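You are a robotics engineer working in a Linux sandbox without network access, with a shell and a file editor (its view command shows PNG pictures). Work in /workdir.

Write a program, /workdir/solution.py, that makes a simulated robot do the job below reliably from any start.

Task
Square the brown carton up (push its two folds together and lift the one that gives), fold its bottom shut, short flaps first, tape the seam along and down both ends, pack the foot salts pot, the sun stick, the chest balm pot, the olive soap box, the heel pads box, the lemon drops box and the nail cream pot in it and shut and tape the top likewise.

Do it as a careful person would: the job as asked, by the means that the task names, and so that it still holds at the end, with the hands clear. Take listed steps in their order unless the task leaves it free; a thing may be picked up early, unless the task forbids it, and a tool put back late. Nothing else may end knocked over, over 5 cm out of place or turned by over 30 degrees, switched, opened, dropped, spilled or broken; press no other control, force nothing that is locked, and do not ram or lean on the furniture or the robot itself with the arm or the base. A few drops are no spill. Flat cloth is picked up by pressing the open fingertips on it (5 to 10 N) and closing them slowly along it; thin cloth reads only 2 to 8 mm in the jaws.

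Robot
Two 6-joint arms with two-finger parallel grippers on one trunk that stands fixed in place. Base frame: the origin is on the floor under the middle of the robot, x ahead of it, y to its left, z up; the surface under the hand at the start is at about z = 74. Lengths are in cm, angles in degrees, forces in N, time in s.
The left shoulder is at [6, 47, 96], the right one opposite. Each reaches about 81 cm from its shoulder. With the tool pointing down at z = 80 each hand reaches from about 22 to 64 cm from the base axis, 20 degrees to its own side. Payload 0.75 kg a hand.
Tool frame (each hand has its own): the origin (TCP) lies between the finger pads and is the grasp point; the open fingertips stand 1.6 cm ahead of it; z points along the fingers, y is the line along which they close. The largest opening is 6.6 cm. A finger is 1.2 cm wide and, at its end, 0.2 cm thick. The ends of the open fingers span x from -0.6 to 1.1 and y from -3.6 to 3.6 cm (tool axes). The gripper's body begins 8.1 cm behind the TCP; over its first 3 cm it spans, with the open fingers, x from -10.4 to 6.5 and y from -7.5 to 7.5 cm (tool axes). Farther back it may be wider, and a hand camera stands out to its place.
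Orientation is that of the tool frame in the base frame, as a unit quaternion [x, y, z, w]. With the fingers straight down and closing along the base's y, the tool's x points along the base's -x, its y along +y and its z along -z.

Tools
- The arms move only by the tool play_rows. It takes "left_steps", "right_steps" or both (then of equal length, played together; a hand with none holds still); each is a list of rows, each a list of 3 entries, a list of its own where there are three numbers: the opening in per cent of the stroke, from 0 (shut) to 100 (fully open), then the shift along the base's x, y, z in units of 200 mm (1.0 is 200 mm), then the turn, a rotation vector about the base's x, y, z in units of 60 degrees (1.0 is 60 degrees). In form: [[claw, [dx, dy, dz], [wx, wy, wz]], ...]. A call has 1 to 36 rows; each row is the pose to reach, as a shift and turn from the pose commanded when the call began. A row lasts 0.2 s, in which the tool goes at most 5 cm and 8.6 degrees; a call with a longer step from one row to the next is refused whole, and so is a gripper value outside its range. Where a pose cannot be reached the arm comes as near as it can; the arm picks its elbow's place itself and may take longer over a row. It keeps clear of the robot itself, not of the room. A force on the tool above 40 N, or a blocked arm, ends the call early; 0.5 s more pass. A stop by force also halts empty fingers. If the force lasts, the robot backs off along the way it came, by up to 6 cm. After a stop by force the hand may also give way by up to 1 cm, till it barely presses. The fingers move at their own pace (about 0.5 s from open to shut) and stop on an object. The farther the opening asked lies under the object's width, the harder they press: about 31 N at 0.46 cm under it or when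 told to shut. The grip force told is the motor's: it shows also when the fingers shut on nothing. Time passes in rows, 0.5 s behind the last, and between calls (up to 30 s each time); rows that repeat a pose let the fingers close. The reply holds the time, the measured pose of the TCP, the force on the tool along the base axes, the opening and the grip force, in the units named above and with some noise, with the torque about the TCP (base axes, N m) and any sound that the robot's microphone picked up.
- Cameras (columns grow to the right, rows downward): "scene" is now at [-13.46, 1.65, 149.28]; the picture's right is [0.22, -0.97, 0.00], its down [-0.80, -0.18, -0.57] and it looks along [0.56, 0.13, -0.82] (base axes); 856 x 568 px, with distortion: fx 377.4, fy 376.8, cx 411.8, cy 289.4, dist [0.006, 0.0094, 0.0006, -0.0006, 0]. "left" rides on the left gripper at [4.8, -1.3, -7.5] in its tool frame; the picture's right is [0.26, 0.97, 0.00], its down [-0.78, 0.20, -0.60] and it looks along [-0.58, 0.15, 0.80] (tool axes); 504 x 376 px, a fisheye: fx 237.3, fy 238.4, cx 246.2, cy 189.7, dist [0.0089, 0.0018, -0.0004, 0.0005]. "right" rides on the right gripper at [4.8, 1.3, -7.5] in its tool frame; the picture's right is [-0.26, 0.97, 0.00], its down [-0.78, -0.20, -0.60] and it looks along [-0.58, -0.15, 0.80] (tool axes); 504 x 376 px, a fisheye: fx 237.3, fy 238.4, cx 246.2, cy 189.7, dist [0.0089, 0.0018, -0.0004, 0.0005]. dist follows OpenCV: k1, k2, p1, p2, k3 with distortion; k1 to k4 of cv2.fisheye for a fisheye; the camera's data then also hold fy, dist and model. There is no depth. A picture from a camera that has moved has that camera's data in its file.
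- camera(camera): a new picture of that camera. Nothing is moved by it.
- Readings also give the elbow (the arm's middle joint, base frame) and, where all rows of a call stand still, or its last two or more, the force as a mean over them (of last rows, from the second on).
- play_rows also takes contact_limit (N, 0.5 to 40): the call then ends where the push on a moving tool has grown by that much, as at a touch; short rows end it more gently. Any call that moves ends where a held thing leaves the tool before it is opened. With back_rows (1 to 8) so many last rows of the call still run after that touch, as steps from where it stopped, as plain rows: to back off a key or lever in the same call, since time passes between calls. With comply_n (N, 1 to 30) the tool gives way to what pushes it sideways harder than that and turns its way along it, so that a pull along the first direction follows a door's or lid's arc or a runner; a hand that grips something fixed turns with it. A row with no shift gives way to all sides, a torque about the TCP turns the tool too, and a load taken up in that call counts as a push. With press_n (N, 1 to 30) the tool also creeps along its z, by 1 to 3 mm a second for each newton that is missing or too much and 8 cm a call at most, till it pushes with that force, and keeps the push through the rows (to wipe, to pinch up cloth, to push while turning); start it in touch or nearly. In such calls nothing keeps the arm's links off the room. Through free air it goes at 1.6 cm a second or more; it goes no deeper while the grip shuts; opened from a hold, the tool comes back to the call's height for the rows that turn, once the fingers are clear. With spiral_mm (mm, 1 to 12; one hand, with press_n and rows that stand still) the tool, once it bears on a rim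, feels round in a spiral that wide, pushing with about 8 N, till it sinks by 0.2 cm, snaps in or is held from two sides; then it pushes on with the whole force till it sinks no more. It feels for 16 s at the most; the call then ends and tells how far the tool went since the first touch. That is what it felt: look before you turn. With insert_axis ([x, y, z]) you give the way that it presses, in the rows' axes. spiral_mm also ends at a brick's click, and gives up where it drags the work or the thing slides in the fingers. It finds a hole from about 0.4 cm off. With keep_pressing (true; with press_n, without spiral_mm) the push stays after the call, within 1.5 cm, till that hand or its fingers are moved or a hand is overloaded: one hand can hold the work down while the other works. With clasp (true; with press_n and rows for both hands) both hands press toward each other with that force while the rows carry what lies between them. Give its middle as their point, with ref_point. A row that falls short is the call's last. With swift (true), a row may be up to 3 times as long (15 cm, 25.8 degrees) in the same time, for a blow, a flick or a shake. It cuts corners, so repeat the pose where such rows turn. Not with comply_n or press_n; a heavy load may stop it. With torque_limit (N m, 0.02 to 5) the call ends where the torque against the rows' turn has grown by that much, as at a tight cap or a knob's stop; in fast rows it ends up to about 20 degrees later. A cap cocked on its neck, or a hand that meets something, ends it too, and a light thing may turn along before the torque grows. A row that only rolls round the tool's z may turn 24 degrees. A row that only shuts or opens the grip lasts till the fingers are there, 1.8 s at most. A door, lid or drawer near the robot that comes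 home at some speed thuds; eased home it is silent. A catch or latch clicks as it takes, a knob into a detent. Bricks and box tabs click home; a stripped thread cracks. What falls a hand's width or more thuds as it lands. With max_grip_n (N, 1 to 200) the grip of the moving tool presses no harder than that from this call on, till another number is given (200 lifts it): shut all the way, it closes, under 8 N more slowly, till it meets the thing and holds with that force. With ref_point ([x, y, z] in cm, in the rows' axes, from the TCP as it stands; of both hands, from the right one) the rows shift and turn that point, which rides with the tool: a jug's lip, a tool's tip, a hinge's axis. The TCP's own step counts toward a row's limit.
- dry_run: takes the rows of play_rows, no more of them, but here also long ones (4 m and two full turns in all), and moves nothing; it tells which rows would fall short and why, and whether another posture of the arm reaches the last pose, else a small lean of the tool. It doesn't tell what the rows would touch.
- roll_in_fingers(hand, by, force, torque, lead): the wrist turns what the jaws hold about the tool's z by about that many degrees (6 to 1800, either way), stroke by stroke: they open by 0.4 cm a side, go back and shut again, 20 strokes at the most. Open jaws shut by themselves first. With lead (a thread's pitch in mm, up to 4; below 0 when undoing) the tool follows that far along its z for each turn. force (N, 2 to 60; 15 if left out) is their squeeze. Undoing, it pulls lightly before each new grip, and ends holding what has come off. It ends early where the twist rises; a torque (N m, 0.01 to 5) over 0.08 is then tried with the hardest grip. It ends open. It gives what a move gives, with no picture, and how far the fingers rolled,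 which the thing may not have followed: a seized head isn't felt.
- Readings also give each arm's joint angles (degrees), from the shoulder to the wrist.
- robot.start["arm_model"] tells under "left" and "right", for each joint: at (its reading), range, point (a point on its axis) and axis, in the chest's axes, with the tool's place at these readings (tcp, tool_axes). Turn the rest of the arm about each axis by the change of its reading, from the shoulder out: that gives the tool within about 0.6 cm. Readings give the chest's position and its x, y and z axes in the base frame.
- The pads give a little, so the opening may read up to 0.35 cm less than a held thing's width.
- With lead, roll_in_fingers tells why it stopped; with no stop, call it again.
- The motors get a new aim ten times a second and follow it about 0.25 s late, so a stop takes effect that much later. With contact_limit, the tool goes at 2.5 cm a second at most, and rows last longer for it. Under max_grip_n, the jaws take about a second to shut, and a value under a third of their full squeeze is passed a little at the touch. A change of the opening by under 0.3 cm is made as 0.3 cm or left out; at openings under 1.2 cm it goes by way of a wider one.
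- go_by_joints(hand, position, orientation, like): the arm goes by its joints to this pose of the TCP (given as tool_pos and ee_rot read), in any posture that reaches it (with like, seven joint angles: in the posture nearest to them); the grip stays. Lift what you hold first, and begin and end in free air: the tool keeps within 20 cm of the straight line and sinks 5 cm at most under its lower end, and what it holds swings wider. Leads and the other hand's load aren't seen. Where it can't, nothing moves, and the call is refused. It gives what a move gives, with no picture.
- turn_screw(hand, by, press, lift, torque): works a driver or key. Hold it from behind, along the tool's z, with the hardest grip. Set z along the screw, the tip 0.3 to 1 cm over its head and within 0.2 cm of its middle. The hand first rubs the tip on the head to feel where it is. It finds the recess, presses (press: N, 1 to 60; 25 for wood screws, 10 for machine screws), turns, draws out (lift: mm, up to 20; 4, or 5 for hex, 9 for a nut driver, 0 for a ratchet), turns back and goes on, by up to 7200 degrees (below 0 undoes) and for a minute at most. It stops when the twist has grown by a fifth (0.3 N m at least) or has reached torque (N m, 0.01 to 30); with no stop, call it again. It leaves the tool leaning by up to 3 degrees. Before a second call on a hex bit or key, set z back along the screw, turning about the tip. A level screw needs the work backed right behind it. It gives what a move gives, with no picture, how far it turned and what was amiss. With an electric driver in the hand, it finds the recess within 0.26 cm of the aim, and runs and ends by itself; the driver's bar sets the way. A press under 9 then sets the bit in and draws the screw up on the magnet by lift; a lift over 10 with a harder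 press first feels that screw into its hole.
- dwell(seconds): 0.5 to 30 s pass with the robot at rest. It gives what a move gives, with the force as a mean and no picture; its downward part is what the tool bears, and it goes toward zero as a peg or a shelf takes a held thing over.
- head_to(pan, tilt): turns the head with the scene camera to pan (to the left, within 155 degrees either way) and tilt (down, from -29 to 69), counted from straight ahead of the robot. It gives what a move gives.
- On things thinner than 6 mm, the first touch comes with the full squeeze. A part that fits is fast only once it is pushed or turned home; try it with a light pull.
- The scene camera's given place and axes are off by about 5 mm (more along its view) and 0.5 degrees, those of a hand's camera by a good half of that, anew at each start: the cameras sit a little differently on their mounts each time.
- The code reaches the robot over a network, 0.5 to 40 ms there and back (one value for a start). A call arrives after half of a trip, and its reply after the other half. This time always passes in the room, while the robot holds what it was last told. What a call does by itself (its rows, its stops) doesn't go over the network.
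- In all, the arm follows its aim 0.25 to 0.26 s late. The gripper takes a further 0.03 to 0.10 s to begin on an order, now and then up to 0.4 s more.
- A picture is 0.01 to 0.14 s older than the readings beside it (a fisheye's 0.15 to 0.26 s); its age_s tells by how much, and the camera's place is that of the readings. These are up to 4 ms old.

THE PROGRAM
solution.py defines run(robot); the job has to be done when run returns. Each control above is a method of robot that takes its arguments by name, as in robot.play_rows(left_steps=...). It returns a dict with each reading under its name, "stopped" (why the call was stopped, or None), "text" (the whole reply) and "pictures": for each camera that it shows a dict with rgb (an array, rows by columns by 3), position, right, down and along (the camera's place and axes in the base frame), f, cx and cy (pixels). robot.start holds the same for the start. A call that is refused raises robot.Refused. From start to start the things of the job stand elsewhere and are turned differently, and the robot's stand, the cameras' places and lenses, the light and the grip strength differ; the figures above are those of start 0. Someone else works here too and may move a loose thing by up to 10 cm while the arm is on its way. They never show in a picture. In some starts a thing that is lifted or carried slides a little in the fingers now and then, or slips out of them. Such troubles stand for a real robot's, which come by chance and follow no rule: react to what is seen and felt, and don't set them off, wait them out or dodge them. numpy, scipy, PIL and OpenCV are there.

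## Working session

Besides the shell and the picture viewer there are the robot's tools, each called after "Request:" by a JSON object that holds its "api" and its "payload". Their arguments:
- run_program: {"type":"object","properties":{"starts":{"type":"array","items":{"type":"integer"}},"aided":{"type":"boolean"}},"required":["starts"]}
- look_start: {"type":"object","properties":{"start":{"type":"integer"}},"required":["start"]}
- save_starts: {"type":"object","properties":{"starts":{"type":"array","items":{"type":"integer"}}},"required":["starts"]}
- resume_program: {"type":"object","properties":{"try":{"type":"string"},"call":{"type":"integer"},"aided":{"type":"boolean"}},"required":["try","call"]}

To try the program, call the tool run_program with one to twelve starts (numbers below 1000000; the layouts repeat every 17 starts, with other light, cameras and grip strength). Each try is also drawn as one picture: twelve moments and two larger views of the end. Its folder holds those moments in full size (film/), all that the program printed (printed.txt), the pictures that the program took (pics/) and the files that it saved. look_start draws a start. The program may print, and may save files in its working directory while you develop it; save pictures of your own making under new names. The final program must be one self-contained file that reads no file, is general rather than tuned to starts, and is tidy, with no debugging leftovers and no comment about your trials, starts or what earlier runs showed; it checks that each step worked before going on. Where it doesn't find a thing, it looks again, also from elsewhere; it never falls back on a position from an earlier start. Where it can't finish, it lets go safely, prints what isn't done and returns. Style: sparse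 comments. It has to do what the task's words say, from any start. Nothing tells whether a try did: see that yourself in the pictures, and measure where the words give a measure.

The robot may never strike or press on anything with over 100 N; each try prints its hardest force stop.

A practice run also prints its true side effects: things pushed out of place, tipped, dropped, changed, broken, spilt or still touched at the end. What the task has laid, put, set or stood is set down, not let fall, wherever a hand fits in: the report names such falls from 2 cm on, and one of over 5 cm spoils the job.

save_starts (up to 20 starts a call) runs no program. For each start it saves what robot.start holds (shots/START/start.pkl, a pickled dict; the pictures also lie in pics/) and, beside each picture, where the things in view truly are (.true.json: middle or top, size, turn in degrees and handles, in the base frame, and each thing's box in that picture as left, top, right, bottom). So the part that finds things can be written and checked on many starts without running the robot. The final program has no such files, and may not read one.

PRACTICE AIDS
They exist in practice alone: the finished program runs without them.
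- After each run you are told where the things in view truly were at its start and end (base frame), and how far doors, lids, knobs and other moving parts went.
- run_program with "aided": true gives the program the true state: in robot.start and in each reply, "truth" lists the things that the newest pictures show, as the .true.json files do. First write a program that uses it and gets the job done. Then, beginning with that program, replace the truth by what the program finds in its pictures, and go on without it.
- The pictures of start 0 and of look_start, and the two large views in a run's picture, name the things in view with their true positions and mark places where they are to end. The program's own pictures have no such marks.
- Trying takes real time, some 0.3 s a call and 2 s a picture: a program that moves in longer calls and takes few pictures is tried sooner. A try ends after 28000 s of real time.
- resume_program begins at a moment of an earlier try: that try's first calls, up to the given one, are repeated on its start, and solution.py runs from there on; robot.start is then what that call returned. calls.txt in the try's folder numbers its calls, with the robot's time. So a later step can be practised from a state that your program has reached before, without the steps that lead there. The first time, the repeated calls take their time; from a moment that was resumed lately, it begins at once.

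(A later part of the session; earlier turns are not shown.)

Request:
{"api": "run_program", "payload": {"starts": [0,1,2,3,8,11], "aided": true}}

```text
start 0: the program ran to its end; ended at 719 s after 481 calls; force stops 0; side effects: none; picture: runs/151_start0/film.png
truly, at the start (base frame, cm): brown carton middle [42.1, 3.8, 75.1], turned -90.0 degrees; foot salts pot middle [58.0, 31.0, 78.6], turned 7.0 degrees; brown carton inside top [37.6, 3.8, 82.7], turned -90.0 degrees; sun stick middle [66.0, -32.1, 75.7], turned -95.0 degrees; chest balm pot middle [47.1, 28.7, 77.0], turned 162.0 degrees; olive soap box middle [39.6, 19.2, 78.6], turned -70.0 degrees; heel pads box middle [57.5, -9.6, 78.4], turned -106.0 degrees; lemon drops box middle [42.0, -31.5, 77.9], turned 17.0 degrees; nail cream pot middle [34.1, 29.8, 77.4], turned 127.0 degrees; brown carton back bottom flap middle [33.2, -11.2, 76.0], turned to 0.0 degrees (shut 90.0, open 0.0); brown carton back wall middle [42.1, -11.2, 76.0], turned to 178.0 degrees (shut 90.0, open 0.0); packing board middle [42.1, -3.7, 74.4], turned -90.0 degrees; brown carton front bottom flap middle [33.2, 3.8, 75.1], turned to 0.0 degrees (shut 90.0, open 0.0); brown carton left bottom flap middle [33.6, 7.3, 75.7], turned to 0.0 degrees (shut 90.0, open 0.0); brown carton back top flap middle [50.9, -11.2, 76.0], turned to 0.0 degrees (shut 90.0, open 0.0); brown carton left wall middle [42.1, 7.3, 75.7], turned to 2.0 degrees (shut 90.0, open 0.0)
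truly, at the end (base frame, cm): brown carton middle [29.5, -18.4, 87.5], turned -49.0 degrees; foot salts pot middle [53.2, 38.3, 78.6], turned 111.0 degrees; brown carton inside top [35.2, -13.3, 92.0], turned -49.0 degrees; sun stick middle [52.0, -55.2, 77.9], turned 144.0 degrees; chest balm pot middle [45.4, 38.2, 77.0], turned -93.0 degrees; olive soap box middle [33.4, 38.4, 78.6], turned -1.0 degrees; heel pads box middle [44.9, -55.5, 77.5], turned -179.0 degrees; lemon drops box middle [36.5, -55.2, 77.0], turned -89.0 degrees; nail cream pot middle [53.9, 47.8, 76.5], turned 159.0 degrees; brown carton front bottom flap middle [31.7, -16.4, 95.0], turned to 52.2 degrees (shut 90.0, open 0.0); brown carton right bottom flap middle [40.1, -18.8, 92.4], turned to 87.1 degrees (shut 90.0, open 0.0); brown carton right wall middle [42.6, -21.7, 87.5], turned to 89.9 degrees (shut 90.0, open 0.0); brown carton back bottom flap middle [38.8, -10.2, 95.0], turned to 52.2 degrees (shut 90.0, open 0.0); brown carton right top flap middle [42.6, -21.7, 79.1], turned to 0.4 degrees (shut 90.0, open 0.0); brown carton left bottom flap middle [30.4, -7.7, 92.4], turned to 87.1 degrees (shut 90.0, open 0.0); brown carton front top flap middle [29.5, -18.3, 78.7], turned to 0.1 degrees (shut 90.0, open 0.0)
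truly, parts that move: brown carton back bottom flap turns from 90 (shut) to 0 (open) degrees: 0 at the start, -9 to 90.3 on the way, 52.2 at the end; brown carton back wall turns from 90 (shut) to 0 (open) degrees: 178 at the start, 45 to 178 on the way, 90.1 at the end; brown carton front bottom flap turns from 90 (shut) to 0 (open) degrees: 0 at the start, -3.4 to 90.3 on the way, 52.2 at the end; brown carton left bottom flap turns from 90 (shut) to 0 (open) degrees: 0 at the start, 0 to 111.9 on the way, 87.1 at the end; brown carton back top flap turns from 90 (shut) to 0 (open) degrees: 0 at the start, 0 to 1.4 on the way, 1.4 at the end; brown carton left wall turns from 90 (shut) to 0 (open) degrees: 2 at the start, 2 to 96.1 on the way, 89.9 at the end; brown carton left top flap turns from 90 (shut) to 0 (open) degrees: 0 at the start, 0 to 0 on the way, -0 at the end; brown carton front top flap turns from 90 (shut) to 0 (open) degrees: 0 at the start, -2.2 to 1.4 on the way, 0.1 at the end
Once more: the tape gun slipped.
Once more: the right arm has no room at the gun handle.
Once more: the right arm has no room at the gun handle.
FAILED 4 Failed('the right arm has no room at the gun handle') ['do', 'seal', 'stow_gun', 'nudge_gun', 'nudging_way', 'roomiest']
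stage 4 call 481 cpu 44

start 1: the program ran to its end; ended at 803 s after 536 calls; force stops 4, the hardest at 50 N; side effects: pk gun is still touched; picture: runs/151_start1/film.png
truly, at the start (base frame, cm): foot salts pot middle [54.0, 7.9, 78.6], turned 25.0 degrees; brown carton inside top [33.0, 6.0, 82.7], turned -90.0 degrees; sun stick middle [52.0, -22.6, 78.8], turned -163.0 degrees; chest balm pot middle [62.3, 28.5, 76.1], turned -100.0 degrees; olive soap box middle [37.2, 33.1, 78.6], turned 13.0 degrees; heel pads box middle [65.8, -28.4, 77.5], turned 111.0 degrees; lemon drops box middle [29.6, -23.6, 77.9], turned 28.0 degrees; nail cream pot middle [40.5, 25.3, 77.4], turned 8.0 degrees; brown carton back bottom flap middle [28.6, -9.0, 76.0], turned to 0.0 degrees (shut 90.0, open 0.0); brown carton back wall middle [37.5, -9.0, 76.0], turned to 178.0 degrees (shut 90.0, open 0.0); brown carton left bottom flap middle [29.0, 9.5, 75.7], turned to 0.0 degrees (shut 90.0, open 0.0); brown carton left wall middle [37.5, 9.5, 75.7], turned to 2.0 degrees (shut 90.0, open 0.0); brown carton front bottom flap middle [28.6, 6.0, 75.1], turned to 0.0 degrees (shut 90.0, open 0.0); packing board middle [37.5, -1.5, 74.4], turned -90.0 degrees; brown carton back top flap middle [46.4, -9.0, 76.0], turned to 0.0 degrees (shut 90.0, open 0.0); brown carton left top flap middle [46.0, 9.5, 75.7], turned to 0.0 degrees (shut 90.0, open 0.0)
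truly, at the end (base frame, cm): brown carton middle [30.6, -15.6, 87.5], turned -53.0 degrees; foot salts pot middle [43.4, 40.2, 78.6], turned -94.0 degrees; brown carton inside top [36.7, -11.0, 92.0], turned -53.0 degrees; sun stick middle [42.8, -53.3, 77.9], turned 122.0 degrees; chest balm pot middle [50.8, 40.3, 77.0], turned -40.0 degrees; olive soap box middle [26.6, 40.5, 78.6], turned -179.0 degrees; heel pads box middle [50.8, -53.2, 77.5], turned 91.0 degrees; lemon drops box middle [34.6, -53.2, 77.0], turned -179.0 degrees; nail cream pot middle [34.7, 40.5, 77.4], turned 53.0 degrees; brown carton front bottom flap middle [33.0, -13.8, 95.0], turned to 51.7 degrees (shut 90.0, open 0.0); brown carton right bottom flap middle [41.2, -16.9, 92.4], turned to 87.1 degrees (shut 90.0, open 0.0); red tape gun middle [26.7, -28.0, 81.1], turned -16.0 degrees; brown carton right wall middle [43.5, -19.9, 87.5], turned to 89.9 degrees (shut 90.0, open 0.0); brown carton back bottom flap middle [40.5, -8.1, 95.0], turned to 51.7 degrees (shut 90.0, open 0.0); brown carton right top flap middle [43.5, -19.9, 79.1], turned to -0.0 degrees (shut 90.0, open 0.0); brown carton front top flap middle [30.6, -15.6, 78.7], turned to -0.4 degrees (shut 90.0, open 0.0)
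truly, parts that move: brown carton back bottom flap turns from 90 (shut) to 0 (open) degrees: 0 at the start, -1.4 to 90.3 on the way, 51.7 at the end; brown carton back wall turns from 90 (shut) to 0 (open) degrees: 178 at the start, 45 to 178 on the way, 90.1 at the end; brown carton left bottom flap turns from 90 (shut) to 0 (open) degrees: 0 at the start, 0 to 111.4 on the way, 87.1 at the end; brown carton left wall turns from 90 (shut) to 0 (open) degrees: 2 at the start, 2 to 96.1 on the way, 89.9 at the end; brown carton front bottom flap turns from 90 (shut) to 0 (open) degrees: 0 at the start, -2.3 to 90.3 on the way, 51.7 at the end; brown carton back top flap turns from 90 (shut) to 0 (open) degrees: 0 at the start, 0 to 1.4 on the way, 1.4 at the end; brown carton left top flap turns from 90 (shut) to 0 (open) degrees: 0 at the start, 0 to 0 on the way, 0 at the end; brown carton front top flap turns from 90 (shut) to 0 (open) degrees: 0 at the start, -3.2 to 1.5 on the way, -0.4 at the end
Once more: the tape gun slipped.
Once more: the tape gun is not where it was.
Once more: the tape gun is not to be found.
STOP 504 stopped in row 1 (right hand): the force on the tool passed its limit at 50 N (the reading
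STOP 513 stopped in row 7 (right hand): the force on the tool passed its limit at 41 N (the reading
STOP 517 stopped in row 3 (right hand): the force on the tool passed its limit at 42 N (the reading
STOP 525 stopped in row 4 (right hand): the force on the tool passed its limit at 48 N (the reading
STOP 526 stopped in row 5 (right hand): the held thing left the tool; the commanded pose is now the
FAILED 4 Failed('the hand missed the tape gun') ['do', 'seal', 'stow_gun', 'hoist_gun', 'grasp_gun']
stage 4 call 536 cpu 63

start 2: the program ran to its end; ended at 801 s after 525 calls; force stops 0; side effects: none; picture: runs/151_start2/film.png
truly, at the start (base frame, cm): foot salts pot middle [58.5, 2.2, 77.9], turned 83.0 degrees; brown carton inside top [33.0, 1.0, 82.7], turned -90.0 degrees; sun stick middle [53.9, -34.2, 78.8], turned -14.0 degrees; chest balm pot middle [51.5, 26.4, 77.0], turned 97.0 degrees; olive soap box middle [30.3, 26.1, 78.6], turned 143.0 degrees; heel pads box middle [57.8, -24.8, 77.2], turned -108.0 degrees; lemon drops box middle [27.2, -32.7, 77.9], turned -98.0 degrees; nail cream pot middle [37.4, 28.8, 77.4], turned -21.0 degrees; brown carton back wall middle [37.5, -14.0, 76.0], turned to 178.0 degrees (shut 90.0, open 0.0); brown carton back bottom flap middle [28.6, -14.0, 76.0], turned to 0.0 degrees (shut 90.0, open 0.0); packing board middle [37.5, -6.5, 74.4], turned -90.0 degrees; brown carton back top flap middle [46.4, -14.0, 76.0], turned to 0.0 degrees (shut 90.0, open 0.0); brown carton front bottom flap middle [28.6, 1.0, 75.1], turned to 0.0 degrees (shut 90.0, open 0.0); brown carton left wall middle [37.5, 4.5, 75.7], turned to 2.0 degrees (shut 90.0, open 0.0); brown carton left bottom flap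 middle [29.0, 4.5, 75.7], turned to 0.0 degrees (shut 90.0, open 0.0); brown carton front top flap middle [46.4, 1.0, 75.1], turned to 0.0 degrees (shut 90.0, open 0.0)
truly, at the end (base frame, cm): brown carton middle [30.2, -18.8, 87.5], turned -47.0 degrees; foot salts pot middle [49.2, 36.1, 78.6], turned 49.0 degrees; brown carton inside top [35.8, -13.5, 92.0], turned -47.0 degrees; sun stick middle [50.8, -57.8, 77.9], turned -104.0 degrees; chest balm pot middle [51.5, 26.4, 77.0], turned 97.0 degrees; olive soap box middle [34.5, 35.3, 78.6], turned 179.0 degrees; heel pads box middle [34.5, -57.6, 77.5], turned 0.0 degrees; lemon drops box middle [42.6, -57.9, 77.0], turned 179.0 degrees; nail cream pot middle [42.1, 35.4, 77.4], turned 100.0 degrees; brown carton right bottom flap middle [40.9, -18.9, 92.2], turned to 90.0 degrees (shut 90.0, open 0.0); brown carton front bottom flap middle [33.0, -16.2, 92.6], turned to 90.3 degrees (shut 90.0, open 0.0); brown carton right wall middle [43.5, -21.7, 87.5], turned to 89.5 degrees (shut 90.0, open 0.0); brown carton back bottom flap middle [38.7, -11.0, 92.6], turned to 90.3 degrees (shut 90.0, open 0.0); brown carton left bottom flap middle [30.8, -8.2, 92.2], turned to 90.0 degrees (shut 90.0, open 0.0); brown carton front top flap middle [30.3, -18.8, 78.7], turned to 0.6 degrees (shut 90.0, open 0.0); brown carton right top flap middle [43.5, -21.7, 79.1], turned to 0.8 degrees (shut 90.0, open 0.0)
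truly, parts that move: brown carton back wall turns from 90 (shut) to 0 (open) degrees: 178 at the start, 45 to 178 on the way, 90.5 at the end; brown carton back bottom flap turns from 90 (shut) to 0 (open) degrees: 0 at the start, -19.5 to 90.3 on the way, 90.3 at the end; brown carton back top flap turns from 90 (shut) to 0 (open) degrees: 0 at the start, 0 to 0.6 on the way, 0.6 at the end; brown carton front bottom flap turns from 90 (shut) to 0 (open) degrees: 0 at the start, -18.3 to 90.3 on the way, 90.3 at the end; brown carton left wall turns from 90 (shut) to 0 (open) degrees: 2 at the start, 2 to 97.8 on the way, 89.5 at the end; brown carton left bottom flap turns from 90 (shut) to 0 (open) degrees: 0 at the start, 0 to 111.6 on the way, 90 at the end; brown carton front top flap turns from 90 (shut) to 0 (open) degrees: 0 at the start, -3.3 to 1.5 on the way, 0.6 at the end; brown carton left top flap turns from 90 (shut) to 0 (open) degrees: 0 at the start, 0 to 0 on the way, -0 at the end
Once more: the tape gun slipped.
Once more: the right arm has no room at the gun handle.
Once more: the right arm has no room at the gun handle.
Once more: the right arm has no room at the gun handle.
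stage 6 call 525 cpu 45

start 3: the program ran to its end; ended at 849 s after 487 calls; force stops 0; side effects: none; picture: runs/151_start3/film.png
truly, at the start (base frame, cm): foot salts pot middle [63.8, 16.5, 77.7], turned -75.0 degrees; brown carton inside top [36.1, 1.3, 82.7], turned -88.0 degrees; sun stick middle [45.9, -31.3, 78.8], turned -70.0 degrees; chest balm pot middle [45.6, 22.1, 77.0], turned -33.0 degrees; olive soap box middle [37.2, 29.0, 78.6], turned -160.0 degrees; heel pads box middle [58.2, -21.8, 78.4], turned 118.0 degrees; lemon drops box middle [31.8, -27.7, 77.9], turned 34.0 degrees; nail cream pot middle [31.4, 22.3, 77.4], turned 12.0 degrees; brown carton back bottom flap middle [32.2, -13.8, 76.0], turned to 0.0 degrees (shut 90.0, open 0.0); brown carton back wall middle [41.1, -13.5, 76.0], turned to 178.0 degrees (shut 90.0, open 0.0); packing board middle [40.8, -6.1, 74.4], turned -88.0 degrees; brown carton front bottom flap middle [31.7, 1.2, 75.1], turned to 0.0 degrees (shut 90.0, open 0.0); brown carton back top flap middle [50.0, -13.3, 76.0], turned to 0.0 degrees (shut 90.0, open 0.0); brown carton left bottom flap middle [32.0, 4.7, 75.7], turned to 0.0 degrees (shut 90.0, open 0.0); brown carton left wall middle [40.5, 4.9, 75.7], turned to 2.0 degrees (shut 90.0, open 0.0); brown carton front top flap middle [49.5, 1.7, 75.1], turned to 0.0 degrees (shut 90.0, open 0.0)
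truly, at the end (base frame, cm): brown carton middle [30.0, -19.0, 87.5], turned -47.0 degrees; foot salts pot middle [52.5, 36.3, 78.6], turned -15.0 degrees; brown carton inside top [35.6, -13.7, 92.0], turned -47.0 degrees; sun stick middle [45.9, -57.3, 77.9], turned -160.0 degrees; chest balm pot middle [44.4, 36.1, 77.0], turned 57.0 degrees; olive soap box middle [36.8, 35.7, 78.6], turned 0.0 degrees; heel pads box middle [53.8, -57.4, 77.5], turned -2.0 degrees; lemon drops box middle [37.5, -57.8, 77.0], turned 0.0 degrees; nail cream pot middle [28.4, 35.4, 77.4], turned 132.0 degrees; brown carton right bottom flap middle [40.7, -19.1, 92.2], turned to 90.0 degrees (shut 90.0, open 0.0); brown carton front bottom flap middle [32.8, -16.3, 92.6], turned to 90.2 degrees (shut 90.0, open 0.0); brown carton right wall middle [43.3, -21.8, 87.5], turned to 89.8 degrees (shut 90.0, open 0.0); brown carton back bottom flap middle [38.4, -11.1, 92.6], turned to 90.3 degrees (shut 90.0, open 0.0); red tape gun middle [47.3, -22.6, 79.8], turned -137.0 degrees; brown carton left bottom flap middle [30.6, -8.3, 92.2], turned to 90.0 degrees (shut 90.0, open 0.0); brown carton front top flap middle [30.0, -19.0, 78.7], turned to -0.5 degrees (shut 90.0, open 0.0)
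truly, parts that move: brown carton back bottom flap turns from 90 (shut) to 0 (open) degrees: 0 at the start, -9.7 to 90.3 on the way, 90.3 at the end; brown carton back wall turns from 90 (shut) to 0 (open) degrees: 178 at the start, 45 to 178 on the way, 90.2 at the end; brown carton front bottom flap turns from 90 (shut) to 0 (open) degrees: 0 at the start, -2.3 to 90.3 on the way, 90.2 at the end; brown carton back top flap turns from 90 (shut) to 0 (open) degrees: 0 at the start, 0 to 2 on the way, 2 at the end; brown carton left bottom flap turns from 90 (shut) to 0 (open) degrees: 0 at the start, 0 to 111.7 on the way, 90 at the end; brown carton left wall turns from 90 (shut) to 0 (open) degrees: 2 at the start, 2 to 97 on the way, 89.8 at the end; brown carton front top flap turns from 90 (shut) to 0 (open) degrees: 0 at the start, -2.8 to 1.1 on the way, -0.5 at the end; brown carton left top flap turns from 90 (shut) to 0 (open) degrees: 0 at the start, 0 to 0 on the way, -0 at the end
Once more: the tape gun slipped.
Once more: the right arm has no room at the gun handle.
Once more: the right arm has no room at the gun handle.
Once more: the right arm has no room at the gun handle.
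stage 6 call 487 cpu 638

start 8: the program ran to its end; ended at 1063 s after 669 calls; force stops 0; side effects: none; picture: runs/151_start8/film.png
truly, at the start (base frame, cm): foot salts pot middle [64.7, 23.3, 77.7], turned 23.0 degrees; brown carton inside top [36.6, 6.1, 82.7], turned -89.0 degrees; sun stick middle [55.3, -23.6, 78.8], turned -44.0 degrees; chest balm pot middle [57.1, 0.1, 77.0], turned -83.0 degrees; olive soap box middle [39.2, 20.6, 78.6], turned -152.0 degrees; heel pads box middle [66.7, -36.7, 77.5], turned 65.0 degrees; lemon drops box middle [29.4, -25.5, 77.9], turned 26.0 degrees; nail cream pot middle [37.3, 30.8, 77.4], turned 126.0 degrees; brown carton left bottom flap middle [32.5, 9.5, 75.7], turned to 0.0 degrees (shut 90.0, open 0.0); brown carton back bottom flap middle [32.5, -9.0, 76.0], turned to 0.0 degrees (shut 90.0, open 0.0); brown carton left wall middle [41.0, 9.7, 75.7], turned to 2.0 degrees (shut 90.0, open 0.0); brown carton front bottom flap middle [32.2, 6.0, 75.1], turned to 0.0 degrees (shut 90.0, open 0.0); brown carton back wall middle [41.3, -8.8, 76.0], turned to 178.0 degrees (shut 90.0, open 0.0); brown carton left top flap middle [49.5, 9.8, 75.7], turned to 0.0 degrees (shut 90.0, open 0.0); packing board middle [41.2, -1.3, 74.4], turned -89.0 degrees; brown carton back top flap middle [50.2, -8.7, 76.0], turned to 0.0 degrees (shut 90.0, open 0.0)
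truly, at the end (base frame, cm): brown carton middle [25.6, -19.2, 87.5], turned -54.0 degrees; foot salts pot middle [51.6, 40.6, 78.6], turned 83.0 degrees; brown carton inside top [31.8, -14.7, 92.0], turned -54.0 degrees; sun stick middle [45.4, -52.8, 77.9], turned -134.0 degrees; chest balm pot middle [43.7, 40.5, 77.0], turned -72.0 degrees; olive soap box middle [35.3, 40.9, 78.6], turned 1.0 degrees; heel pads box middle [52.9, -52.6, 77.5], turned -1.0 degrees; lemon drops box middle [37.4, -52.9, 77.0], turned 0.0 degrees; nail cream pot middle [27.0, 40.6, 77.4], turned -115.0 degrees; brown carton left bottom flap middle [27.6, -9.0, 92.2], turned to 89.9 degrees (shut 90.0, open 0.0); brown carton right bottom flap middle [36.4, -20.9, 92.2], turned to 89.9 degrees (shut 90.0, open 0.0); brown carton left wall middle [25.5, -5.8, 87.5], turned to 87.5 degrees (shut 90.0, open 0.0); brown carton right wall middle [38.5, -24.0, 87.5], turned to 87.5 degrees (shut 90.0, open 0.0); brown carton back bottom flap middle [35.4, -13.0, 92.6], turned to 90.3 degrees (shut 90.0, open 0.0); brown carton front bottom flap middle [28.7, -16.9, 92.6], turned to 90.2 degrees (shut 90.0, open 0.0); brown carton back wall middle [38.5, -10.7, 87.5], turned to 92.5 degrees (shut 90.0, open 0.0)
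truly, parts that move: brown carton left bottom flap turns from 90 (shut) to 0 (open) degrees: 0 at the start, 0 to 112 on the way, 89.9 at the end; brown carton back bottom flap turns from 90 (shut) to 0 (open) degrees: 0 at the start, -1.4 to 90.3 on the way, 90.3 at the end; brown carton left wall turns from 90 (shut) to 0 (open) degrees: 2 at the start, 2 to 96.9 on the way, 87.5 at the end; brown carton front bottom flap turns from 90 (shut) to 0 (open) degrees: 0 at the start, -2.3 to 90.3 on the way, 90.2 at the end; brown carton back wall turns from 90 (shut) to 0 (open) degrees: 178 at the start, 45.2 to 178 on the way, 92.5 at the end; brown carton left top flap turns from 90 (shut) to 0 (open) degrees: 0 at the start, 0 to 0 on the way, -0 at the end; brown carton back top flap turns from 90 (shut) to 0 (open) degrees: 0 at the start, -1.5 to 1.4 on the way, 0.2 at the end; brown carton front top flap turns from 90 (shut) to 0 (open) degrees: 0 at the start, -2.4 to 1.3 on the way, 1.3 at the end
Once more: the tape gun slipped.
STOP 449 stopped in row 8 (right hand): the held thing left the tool; the commanded pose is now the
Once more: the tape gun slipped.
STOP 501 stopped in row 17 (right hand): the held thing left the tool; the commanded pose is now th
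Once more: the tape gun slipped.
stage 6 call 669 cpu 81

start 11: the program ran to its end; ended at 1082 s after 595 calls; force stops 0; side effects: none; picture: runs/151_start11/film.png
truly, at the start (base frame, cm): brown carton middle [36.0, 4.5, 75.1], turned -89.0 degrees; foot salts pot middle [65.3, 24.2, 77.7], turned -146.0 degrees; brown carton inside top [31.6, 4.3, 82.7], turned -89.0 degrees; sun stick middle [45.9, -26.5, 78.8], turned 3.0 degrees; chest balm pot middle [41.8, 32.9, 77.0], turned -137.0 degrees; olive soap box middle [30.7, 31.7, 78.6], turned 161.0 degrees; heel pads box middle [59.6, -22.9, 75.4], turned 88.0 degrees; lemon drops box middle [26.0, -27.9, 77.9], turned -58.0 degrees; nail cream pot middle [36.2, 21.4, 77.4], turned -169.0 degrees; brown carton back wall middle [36.4, -10.5, 76.0], turned to 178.0 degrees (shut 90.0, open 0.0); brown carton back bottom flap middle [27.5, -10.7, 76.0], turned to 0.0 degrees (shut 90.0, open 0.0); brown carton back top flap middle [45.3, -10.3, 76.0], turned to 0.0 degrees (shut 90.0, open 0.0); packing board middle [36.2, -3.0, 74.4], turned -89.0 degrees; brown carton front bottom flap middle [27.1, 4.2, 75.1], turned to 0.0 degrees (shut 90.0, open 0.0); brown carton left wall middle [35.9, 8.0, 75.7], turned to 2.0 degrees (shut 90.0, open 0.0); brown carton left bottom flap middle [27.5, 7.8, 75.7], turned to 0.0 degrees (shut 90.0, open 0.0)
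truly, at the end (base frame, cm): brown carton middle [24.0, -9.1, 87.5], turned -62.0 degrees; foot salts pot middle [48.1, 39.2, 78.6], turned -101.0 degrees; brown carton inside top [30.8, -5.6, 92.0], turned -62.0 degrees; sun stick middle [36.4, -54.6, 77.9], turned 4.0 degrees; chest balm pot middle [40.2, 39.0, 77.0], turned -17.0 degrees; olive soap box middle [48.2, 48.6, 77.7], turned -180.0 degrees; heel pads box middle [44.6, -54.1, 77.5], turned -87.0 degrees; lemon drops box middle [28.5, -54.6, 77.0], turned 0.0 degrees; nail cream pot middle [32.2, 38.7, 77.4], turned 72.0 degrees; red tape gun middle [36.6, -45.3, 77.6], turned 1.0 degrees; brown carton left bottom flap middle [27.4, 0.8, 92.2], turned to 89.9 degrees (shut 90.0, open 0.0); brown carton left wall middle [25.7, 4.2, 87.5], turned to 89.1 degrees (shut 90.0, open 0.0); brown carton right wall middle [36.0, -15.6, 87.5], turned to 89.1 degrees (shut 90.0, open 0.0); brown carton back bottom flap middle [34.3, -4.0, 92.6], turned to 90.2 degrees (shut 90.0, open 0.0); brown carton right top flap middle [36.0, -15.6, 79.1], turned to 0.3 degrees (shut 90.0, open 0.0); brown carton back wall middle [37.7, -2.2, 87.5], turned to 90.9 degrees (shut 90.0, open 0.0)
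truly, parts that move: brown carton back wall turns from 90 (shut) to 0 (open) degrees: 178 at the start, 45 to 178 on the way, 90.9 at the end; brown carton back bottom flap turns from 90 (shut) to 0 (open) degrees: 0 at the start, -8.3 to 90.3 on the way, 90.2 at the end; brown carton back top flap turns from 90 (shut) to 0 (open) degrees: 0 at the start, 0 to 1 on the way, 0.9 at the end; brown carton front bottom flap turns from 90 (shut) to 0 (open) degrees: 0 at the start, -2.3 to 90.3 on the way, 90.2 at the end; brown carton left wall turns from 90 (shut) to 0 (open) degrees: 2 at the start, 2 to 96.8 on the way, 89.1 at the end; brown carton left bottom flap turns from 90 (shut) to 0 (open) degrees: 0 at the start, 0 to 111.6 on the way, 89.9 at the end; brown carton left top flap turns from 90 (shut) to 0 (open) degrees: 0 at the start, 0 to 0 on the way, -0 at the end; brown carton front top flap turns from 90 (shut) to 0 (open) degrees: 0 at the start, -3.5 to 1.4 on the way, 0.3 at the end
Once more: the tape gun slipped.
Once more: the tape gun is not where it was.
Once more: the hand missed the tape gun.
stage 6 call 595 cpu 553
```

```bash
cd /workdir && ls runs | tail -3 && wc -l src/* && ls runs/151* | head -40
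```

```text
151_start2
151_start3
151_start8
   100 src/a_geom.py
   166 src/b_space.py
   327 src/c_arm.py
    88 src/d_fit.py
   138 src/dev.py
   141 src/e_calib.py
   235 src/f_items.py
    89 src/f_jgun.py
   161 src/f_shell.py
   181 src/g_bench.py
   225 src/h_goods.py
   397 src/i_fold.py
   373 src/j_tape.py
    94 src/k_turn.py
    52 src/l_pack.py
    49 src/m_job.py
  2816 total
runs/151_start0:
calls.txt
ck_c121.pkl
ck_c146.pkl
ck_c170.pkl
ck_c190.pkl
ck_c212.pkl
ck_c232.pkl
ck_c235.pkl
ck_c277.pkl
ck_c298.pkl
ck_c319.pkl
ck_c335.pkl
ck_c411.pkl
ck_c425.pkl
ck_c458.pkl
ck_c473.pkl
ck_c83.pkl
ck_g433.pkl
ck_g443.pkl
ck_g59.pkl
ck_s1.pkl
ck_s2.pkl
ck_s3.pkl
ck_s4.pkl
film
film.png
forces.pkl
log.txt
pics
printed.txt
shots.pkl
solution.py

runs/151_start1:
calls.txt
ck_c100.pkl
ck_c121.pkl
ck_c145.pkl
ck_c165.pkl
```

```bash
cd /workdir && cat src/j_tape.py
```

```text
# ---------------------------------------------------------------- the tape gun

ROLLER, HANDLE, NOSE, BALANCE = vec(13.75, -5, 77.8), vec(-4.3, -1.85, 77.8), vec(15.5, -5, BOARD), vec(3.2, -1, 77.6)
DROOP, DANGLING, GUN_WEIGHT = 40, 25.2, 4.2
GUN_BALLS = vec(*((3.75 + 3 * cos(a), .95 + 3 * sin(a), 77.8, 2.9) for a in range(0, 360, 45)), (13.75, -5, 77.8, 2.6),
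                (11, -1, 77.8, 2.8), *((x, -1.85, 77.8, 2) for x in (-14, -11, -8)))
DANGLING_BALLS = vec((0, 0, -4, 2), (0, 0, -13, 5), (0, 0, -22, 3))
HANGING_EDGES = joined(
    ring(3.75, .95, 80.2, 5.3, 14, STEP), ring(3.75, .95, 80.2, 3.6, 12, EITHER), ring(14, -5, 80.3, 1.4, 6, STEP),
    edges([((-15, -2.8, 76.4), (-3, -2.8, 76.4), STEP, 6), ((-15, -1, 79.1), (-9, -1, 79.1), STEP, 3),
           ((-15.4, -1, 76.6), (-15.4, -1, 79), STEP, 1)]))

# The roller's place along the seam and its height, the gun's lean, and the push along and down.
# On the left wall, a lean under 45 degrees brings the blade to the tape.
BESIDE = (-18, 1, 8)
TO_THE_WALL = ((-14.5, -4.2, 15), (-12.5, -4.2, 15, 4), (-11.8, -4.2, 15, 9), (-11.8, -3, 15, 9))
UP_THE_WALL = ((-11.8, 0, 15, 9), (-12.5, 1, 15, 3))
ONTO_THE_TOP = ((-12.3, 3, 15), (-9.5, 3.2, 25), (-9.5, 1.8, 30, 0, 8), (-8.5, 1.8, 30, 3, 8), (-3, 1.8, 30, 3, 8))
ALONG_THE_TOP = ((7, 1.7, 36, 3, 8), (12.6, 1.5, 48, 3, 8))
ROUND_THE_EDGE = ((13.5, 2.6, 54), (15, 1.5, 66), (14.6, -1.6, 68))
DOWN_THE_WALL = ((13.5, -1.1, 68), (12.2, -.9, 68, -9), (12.2, -2.4, 68, -9, 3))
CUT, TAIL = ((12.2, 0, 68, -9), (12.2, 0, 38, -8), (14, 0, 38)), 2.2
AWAY = ((18, -2, 35), (17, 7, 25))

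# How far above the raising way the gun comes down again, so that its nose doesn't meet the board steeply.
LANDING = 3, 3, 3, 2, 1.3, 1

# Steps for over_flaps that make room for the roller.
BESIDE_THE_SEAM = (HOLDING, (-1, 2.5, 2.8), (5.5, 0, 2.8), (5.5, 0, .9), (5.5, 0, .9, 20))


def gun_hold(droop):
    """The tool's pose as seen from the roller, when the gun droops so far in the jaws."""
    return Pose(HANDLE - ROLLER, ry(-droop) @ rz(180) @ DOWN, 0)


def raising_way(gun, roll, aside):
    """Lifts the handle while the nose rests: first the gun swivels in the jaws, then the hand tips along."""
    handle, way = on_gun(gun, HANDLE), []
    for t in np.linspace(0, 1, 6):
        G = gun.R @ rz(-25 * t) @ ry(DROOP * t / .6)
        way.append(Pose(vec(*handle[:2] + (0, aside * t), BOARD + G[2] @ (HANDLE - NOSE)),
                        G @ rx(roll * (1 - t)) @ gun_hold(min(DROOP * t / .6, DROOP)).R, 0))
    return way + [shifted(way[-1], vec(0, aside / 3.5, 5))]


def on_edge(gun):
    return abs(gun.R[2, 2]) < .7


def toppling_ways(gun):
    """Ways for the shut fingers to nudge a gun that stands on edge over onto its plate."""
    hub, over = on_gun(gun, HUB), unit(-gun.R[:, 2] * (1, 1, 0))
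    for lean, tilt, heading in itertools.product((0, 25, -25, 45, -45), (0, 25, -25), (90, -90, 0, 180)):
        R = frame(-Z, over) @ ry(lean) @ rx(tilt) @ rz(heading)
        first, last = (tip_at(hub + ahead * over + up * Z, R) for ahead, up in ((-6, 2.3), (5.5, 5.3)))
        yield *pinch_way(first, 0), *pinch_way(last, 0)[::-1]


def dragging_ways(gun, home):
    """Ways for the fingertips to press on the hub and draw the gun a little out of a nook."""
    hub, push = on_gun(gun, HUB), (-12 * Z, TIP * Z)
    out = unit((on_gun(home, HUB) - hub + 4 * gun.R[:, 0]) * (1, 1, 0))
    for tilt, heading in itertools.product((0, 25, -25), (0, 180, 90, -90, 45, -45)):
        first, last = (tip_at(hub + ahead * out + 4 * Z, rz(heading) @ ry(tilt) @ DOWN, 0) for ahead in (-2, 6))
        pressed = [shifted(pose, -1.3 * Z)._replace(push=push) for pose in (first, last)]
        yield *pinch_way(first, 0), *pressed, *pinch_way(last, 0)[::-1]


def handle_pinches(gun, floor):
    """Poses that pinch the handle by its sides, or by its top and bottom; the plainest come first."""
    rng, across = np.random.default_rng(0), np.cross(Z, gun.R[:, 0])
    for spread, k in itertools.product(np.linspace(0, 1, 1200) ** .25, (1, -1)):
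        along, lean, tilt, skew = rng.uniform(-spread, spread, 4) * (4, 45, 65, 18)
        p, R = gun.p + along * gun.R[:, 0], rz(skew) @ frame(-Z, k * across) @ rx(lean) @ ry(tilt)
        if max(R[:, 1] @ gun.R) > cos(43):
            yield Pose(vec(*p[:2], max(p[2], floor + .6 + np.abs(R[2]) @ (.6, 3, TIP))), R, 0)


def laying_way(home, along, edgewise):
    """Lays a dangling gun down with its nose ahead and slides it home. One that is held edgewise is tipped onto its plate."""
    way = []
    for pitch, lean in (78, 0), (68, 0), (58, 0), (45, 0), (30, 10), (10, 30), (0, 45):
        F = home.R @ rx(lean * edgewise)
        balls = carried(GUN_BALLS - (*GRIP + along * X, 0), Pose(0, F @ ry(pitch) @ rx(-90 * edgewise)))
        place = home.p + home.R @ (DANGLING - (DANGLING - along + 4 * (pitch > 0)) * cos(pitch), 3 * edgewise, 0)
        way.append(Pose(vec(*place[:2], BOARD + max(balls[:, 3] - balls[:, 2])), F @ ry(-min(pitch, 45)) @ DOWN, 0))
    return [*way, pinch_way(way[-1], STROKE)[0]]


def hoisting_ways(pinch, gun, home):
    """Ways to hoist the gun from a pinch till it dangles nose down in the jaws, and to lay it home."""
    along = (pinch.p - gun.p) @ gun.R[:, 0]
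    laying = laying_way(home, along, np.argmax(pinch.R[:, 1] @ gun.R) == 2)
    nose, length = (on_gun(gun, NOSE) - pinch.p)[:2], DANGLING - along
    for high, share, pull, about in itertools.product((9, 21, 4), (1, .5, 0), (0, 6), (0, 180)):
        rising = [Pose(vec(*pinch.p[:2] + (nose * share - (pull, 0)) * part, max(BOARD + length * up, gun.p[2] + 4)), pinch.R, 0)
                  for part, up in ((.13, .5), (.5, .9), (1, 1))]
        top = shifted(rising[-1], high * Z)
        over = Pose(vec(*laying[0].p[:2] - (6, 0), top.p[2]), home.R @ ry(5) @ DOWN, 0)
        half = between(top, over, .5)
        yield *pinch_way(pinch, 5.4), pinch, *rising, top, half._replace(R=rz(about) @ frame(-Z, half.R[:, 1])), over, *laying


def dangling_balls(pose):
    return carried(DANGLING_BALLS, Pose(pose.p, frame(Z - pose.R[2, 1] * pose.R[:, 1], pose.R[:, 1])))


def find_hold(view, tool, hold):
    """How the gun hangs in the jaws, if it is near this hold."""
    def changed(x):
        R = turn((0, x[3], x[4]))
        return hold._replace(p=hold.p - x[:3], R=R @ hold.R)

    def model(x):
        held = changed(x)
        points = (HANGING_EDGES.points - ROLLER - held.p) @ held.R @ tool.R.T + tool.p
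        return [sketch(view, HANGING_EDGES._replace(points=points))]

    x, score = best_search(model, [(.8, 0, 0, droop, 0) for droop in (0, -8, 8)], (1, .2, .5, 4, 1.5), 12)
    return changed(x) if score.sum() > 7 else None


class Taper(Folder):
    def rolling(self, y, z, lean, along=0, down=0):
        lean = min(lean, self.steepest)
        G, hold = rx(-lean) @ rz(180) @ ry(90), self.gun_hold
        push = (vec(0, along, -down), -hold.p @ hold.R) if along or down else None
        return self.carton.at(Pose(vec(max(0, lean - 38) / 75, y, z) + G @ hold.p, G @ hold.R, 0, push))

    def roller(self):
        """Where the roller is on the carton."""
        tool, hold = self.right.pose, self.gun_hold
        return (tool.p - tool.R @ hold.R.T @ hold.p - self.carton.top) @ self.carton.R

    def see_gun(self, expected):
        gun, trust = find_gun([self.body.look(), self.body.look(self.right)], self.floor, expected)
        self.note_gun(gun if trust > 1 and not on_edge(gun) else None)
        return self.gun

    def with_gun(self, way, **how):
        """Moves the hand that holds the tape gun."""
        body, arm = self.body, self.right
        done = body.move(arm, way, **how)
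        if not done:
            body.grip(arm, 0)
        if arm.opening < 1.5:
            arm.empty()
            self.note_gun(None)
            raise Failed('the tape gun slipped')
        if not done:
            raise Failed('the tape gun was stopped')

    def roll(self, steps, speed=.8):
        """Returns the sounds that it made. After a stop it goes on slowly, and without a push."""
        self.body.sounds, way = [], [self.rolling(*step) for step in steps]
        try:
            self.with_gun(way, speed=speed, spin=5, hold=1)
        except Failed:
            if not self.right.load:
                raise
            nearest = np.argmin([math.dist(pose.p, self.right.pose.p) for pose in way])
            self.with_gun([pose._replace(push=None) for pose in way[nearest:]], speed=.6, spin=3, hold=1)
        heard = list(self.body.sounds)  #D gunlog(self, steps[-1])
        return heard

    def seam_in_reach(self):
        """Also settles how far the gun leans at the left wall, where the arm's reach ends."""
        steps = BESIDE, *TO_THE_WALL, *ONTO_THE_TOP, *ALONG_THE_TOP, *ROUND_THE_EDGE, *DOWN_THE_WALL, *AWAY
        blocks = self.body.obstacles('carton', *GUN_PARTS)
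        for self.steepest in (68, 64, 60, 56):
            stretched = self.steepest > 60 and any(q[2] < 42 for q in self.right.postures(self.rolling(*ROUND_THE_EDGE[-1])))
            if not stretched and self.leeway(self.right, [self.rolling(*step) for step in steps], blocks, 0) > 1:
                return True
        return False

    def gun_way(self):
        hold, blocks = gun_hold(DROOP), self.body.obstacles(*GUN_PARTS)[2:]
        hanging = carried(GUN_BALLS, Pose(-HANDLE @ hold.R, hold.R.T))
        ways = [raising_way(self.gun, -roll, aside) + [self.rolling(*BESIDE)] for aside in (7, 5, 3) for roll in range(11)]
        return self.roomiest(self.right, [pinch_way(way[0], STROKE, 9) + way for way in ways], .8, GUN_PARTS,
                             lambda way: min(gap(carried(hanging, pose), blocks) for pose in filled(way[4:])) - .4)

    def free_to_topple(self):
        p, R = self.gun[:2]
        fallen = Pose(vec(*(p - (8.8 - 2.3 * R[2, 1]) * R[:, 2])[:2], GRIP[2]), rz(atan(R[1, 0], R[0, 0])))
        return on_edge(self.gun) and gap(carried(GUN_BALLS - (*GRIP, 0), fallen), self.body.obstacles(*GUN_PARTS)[2:]) > 0

    def nudging_way(self):
        parts = list(gun_blocks(self.gun).values())
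        ways = toppling_ways(self.gun) if on_edge(self.gun) else dragging_ways(self.gun, self.gun_home)
        return self.roomiest(self.right, ways, .7, (*GUN_PARTS, 'carton'), lambda way: min(
            self.brushing(way), *(gap(hand_balls(pose, 0), parts) + 1 for pose in filled(way[:2]))))

    def hoisting_way(self):
        parts, touched = list(gun_blocks(self.gun).values())[1:], (*GUN_PARTS, 'carton')
        ways = (way for pinch in handle_pinches(self.gun, self.floor(self.gun.p)) if gap(hand_balls(pinch, 5.4), parts) > .3
                and self.leeway(self.right, pinch_way(pinch, 5.4), self.body.obstacles(*touched), 0) > 0
                for way in hoisting_ways(pinch, self.gun, self.gun_home))
        return self.roomiest(self.right, ways, .2, touched, lambda way: self.brushing(way, filled(way[5:10])))

    def brushing(self, way, dangling=()):
        """The room of the hand, and of the gun that dangles from it, if they may brush the carton, which gives way."""
        carton = self.body.things['carton']
        blocks = [*self.body.obstacles(*GUN_PARTS, 'carton')[2:], carton._replace(half=carton.half - (2, 2, 0))]
        hands = np.vstack([hand_balls(pose, way[1].grip) for pose in filled(way)])
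        return min(gap_between(hands, self.left.balls(self.left.q)),
                   gap(np.vstack([hands, *map(dangling_balls, dangling)]), blocks))

    def grasp_gun(self, plan, thickest):
        """Looks the gun over and shuts the hand on it; returns the way that the plan then gives."""
        body, arm = self.body, self.right
        for _ in range(4):
            self.approach(right=plan())
            was = self.gun
            if not self.see_gun(was):
                raise Failed('the tape gun is not where it was')
            if math.dist(was.p, self.gun.p) < 1:
                break
        way = plan()
        if steps_between(arm.aim, way[0], 3, 20) > 1:
            self.approach(right=way)
        if body.move(arm, way[:2], speed=1.2, options=FIRM):
            body.move(arm, way[2])
        if not 1.7 < arm.opening < thickest:
            body.move(arm, way[1::-1], speed=1.5)
            raise Failed('the hand missed the tape gun')
        return way

    def leave_gun(self, back):
        body, arm = self.body, self.right
        arm.empty()
        body.grip(arm, STROKE)
        body.move(arm, back, speed=2)
        self.see_gun(self.gun_home)

    def nudge_gun(self):
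        way = self.nudging_way()
        self.approach(right=way)
        self.note_gun(None)
        if not self.body.move(self.right, way, speed=.8):
            raise Failed('the hand met something at the tape gun')

    def hoist_gun(self):
        arm = self.right
        way = self.grasp_gun(self.hoisting_way, 3.9)[3:]  #D print('way', *[fm(p.p) for p in way[:7]], fm(turn_of(way[0].R @ DOWN.T)))
        arm.span, arm.holds = arm.opening, vec((0, 0, 0, 3))
        self.note_gun(None)
        self.with_gun(way[:6], speed=1.2, spin=5, options={'max_grip_n': 20})
        self.with_gun(way[5:-1], speed=1, spin=4, hold=1, options=FIRM)
        self.leave_gun(way[-1])

    def stow_gun(self):
        """Sees to it that the gun lies in its place, also after a fall."""
        for tries_left in range(5, -1, -1):
            if not self.gun:
                self.seek_gun()
            if astray(self.gun, self.gun_home) < .8:
                return
            if not tries_left:
                raise Failed('the tape gun does not lie in its place')
            if self.free_to_topple() or not possible(self.hoisting_way):
                self.nudge_gun()
            else:
                self.hoist_gun()

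    def take_gun(self):
        arm, self.gun_hold = self.right, gun_hold(DROOP)
        if not possible(self.gun_way):
            self.hoist_gun()
            self.stow_gun()
        way = self.grasp_gun(self.gun_way, 2.9)
        arm.load = GUN_WEIGHT / 2, np.zeros(3)
        self.with_gun(way[3:6], speed=1.2, options={'max_grip_n': 10}, hold=1)
        self.with_gun(way[5], options=FIRM, hold=2)
        self.with_gun(way[6:8], speed=1.2, spin=5)
        arm.load = GUN_WEIGHT, (BALANCE - HANDLE) @ self.gun_hold.R
        self.with_gun(way[8:], speed=2, spin=6)

    def put_gun_back(self):
        body, arm = self.body, self.right
        roller = self.roller()
        if abs(roller[0]) < 6 and roller[1] > -17:
            side = np.sign(roller[1]) * 2.5 * (roller[2] < 1)
            if side:
                self.roll([(roller[1] + side, roller[2] + .5, 25)])
            self.roll([(roller[1] + side, 7, 25), (-18, 7, 10), BESIDE], 2.5)
        hold = find_hold(body.look(), arm.pose, self.gun_hold) or self.gun_hold
        self.gun_hold = gun_hold(DROOP)  #D print('hold', hold.p - gun_hold(DROOP).p, turn_of(hold.R @ gun_hold(DROOP).R.T))
        self.gun = shifted(self.gun_home, (hold.p - self.gun_hold.p) * X)
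        way = self.gun_way()
        self.with_gun(way[:7:-1], speed=2.5, spin=6)
        body.settle(arm)
        arm.load = GUN_WEIGHT / 2, np.zeros(3)
        self.with_gun([shifted(pose, up * Z) for pose, up in zip(way[7:1:-1], LANDING)], speed=1.2, spin=5)  #D gunlog(self, 'landed')
        self.leave_gun(way[0])

    def lay_strip(self):
        """One strip up the right wall, along the seam and down the left wall; notes whether it ran unbroken."""
        body, arm = self.body, self.right
        if not (pushing(self.left.aim) or self.press_shut()):
            raise Failed('the flaps are not held down')
        body.settle(arm)
        hold = find_hold(body.look(), arm.pose, self.gun_hold)
        if hold is None:
            raise Failed('the tape gun is not to be seen in the hand')
        self.gun_hold = hold  #D print('hold', hold.p - gun_hold(DROOP).p, turn_of(hold.R @ gun_hold(DROOP).R.T))
        if not self.seam_in_reach():
            raise Failed('the seam is out of reach')
        #D print('steepest', self.steepest)
        self.roll(TO_THE_WALL[:1], 2)
        if math.dist(arm.pose.p, arm.aim.p) > 2.5:
            raise Failed('the tape gun met something')
        body.settle(arm)
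        self.strips.append(False)
        self.roll(TO_THE_WALL[1:])
        heard = [self.roll(UP_THE_WALL), self.roll(ONTO_THE_TOP)]
        if 'rip' not in heard[1] or not self.hold_down(*BESIDE_THE_SEAM):
            return
        heard.append(self.roll(ALONG_THE_TOP))
        self.roll(ROUND_THE_EDGE)
        trailing = np.clip(self.roller()[2] - ROUND_THE_EDGE[-1][1], -1, 1.5)
        heard.append(self.roll([(y, z - trailing, *rest) for y, z, *rest in DOWN_THE_WALL])[:1])
        for down in (5, 7):
            if self.roller()[2] > -TAIL:
                self.roll([(12.2, -2.6 - trailing, 68, -9, down)])
        depth = min(self.roller()[2], -TAIL)
        for more in (0, 8):
            if 'snap' in self.roll([(y, depth, lean - more * (lean < 45), *push) for y, _, lean, *push in CUT]):
                break
        self.strips[-1] = all('rip' in sounds and 'snap' not in sounds for sounds in heard)
        self.roll(AWAY, 2)

    def tape_seen(self):
        """At which places of the strip there is tape to be seen."""
        views, carton = [self.look()], self.carton
        for arm in (self.left, self.right):
            outward = arm.sign * carton.R[:, 1]
            views.append(self.peek(arm, carton.top + LONG * outward, distance=12, side=unit(outward + Z)))
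        return np.any([carton.taped(view) for view in views], 0)

    def seal(self):
        """Folds the upper end shut and tapes it."""
        for tries_left in range(5, -1, -1):
            if self.carton.shut:
                taped = self.tape_seen()  #D print(self.strips, taped * 1)
                if taped.all() and (any(self.strips) or len(self.strips) > 1):
                    break
                if not taped[2:-2].any():
                    self.reopened()
            if not tries_left:
                raise Failed('the seam does not get taped')
            self.stow_gun()
            if self.carton.shut:
                self.put_in_place()
                self.approach(left=[self.carton.at(over_flaps(*step)) for step in ((0, 3, 8), HOLDING)])
                self.press_shut()
            else:
                self.make_ready_to_fold()
                if not self.fold_flaps():
                    self.reopened()
                    continue
            views = self.see_carton(self.right)
            if self.carton.gapes(views) or not self.seam_in_reach():
                self.reopened()
                continue
            self.take_gun()  #D gunlog(self, 'ready')
            self.lay_strip()
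            self.put_gun_back()
            self.lift_off()
            self.see_carton()
```

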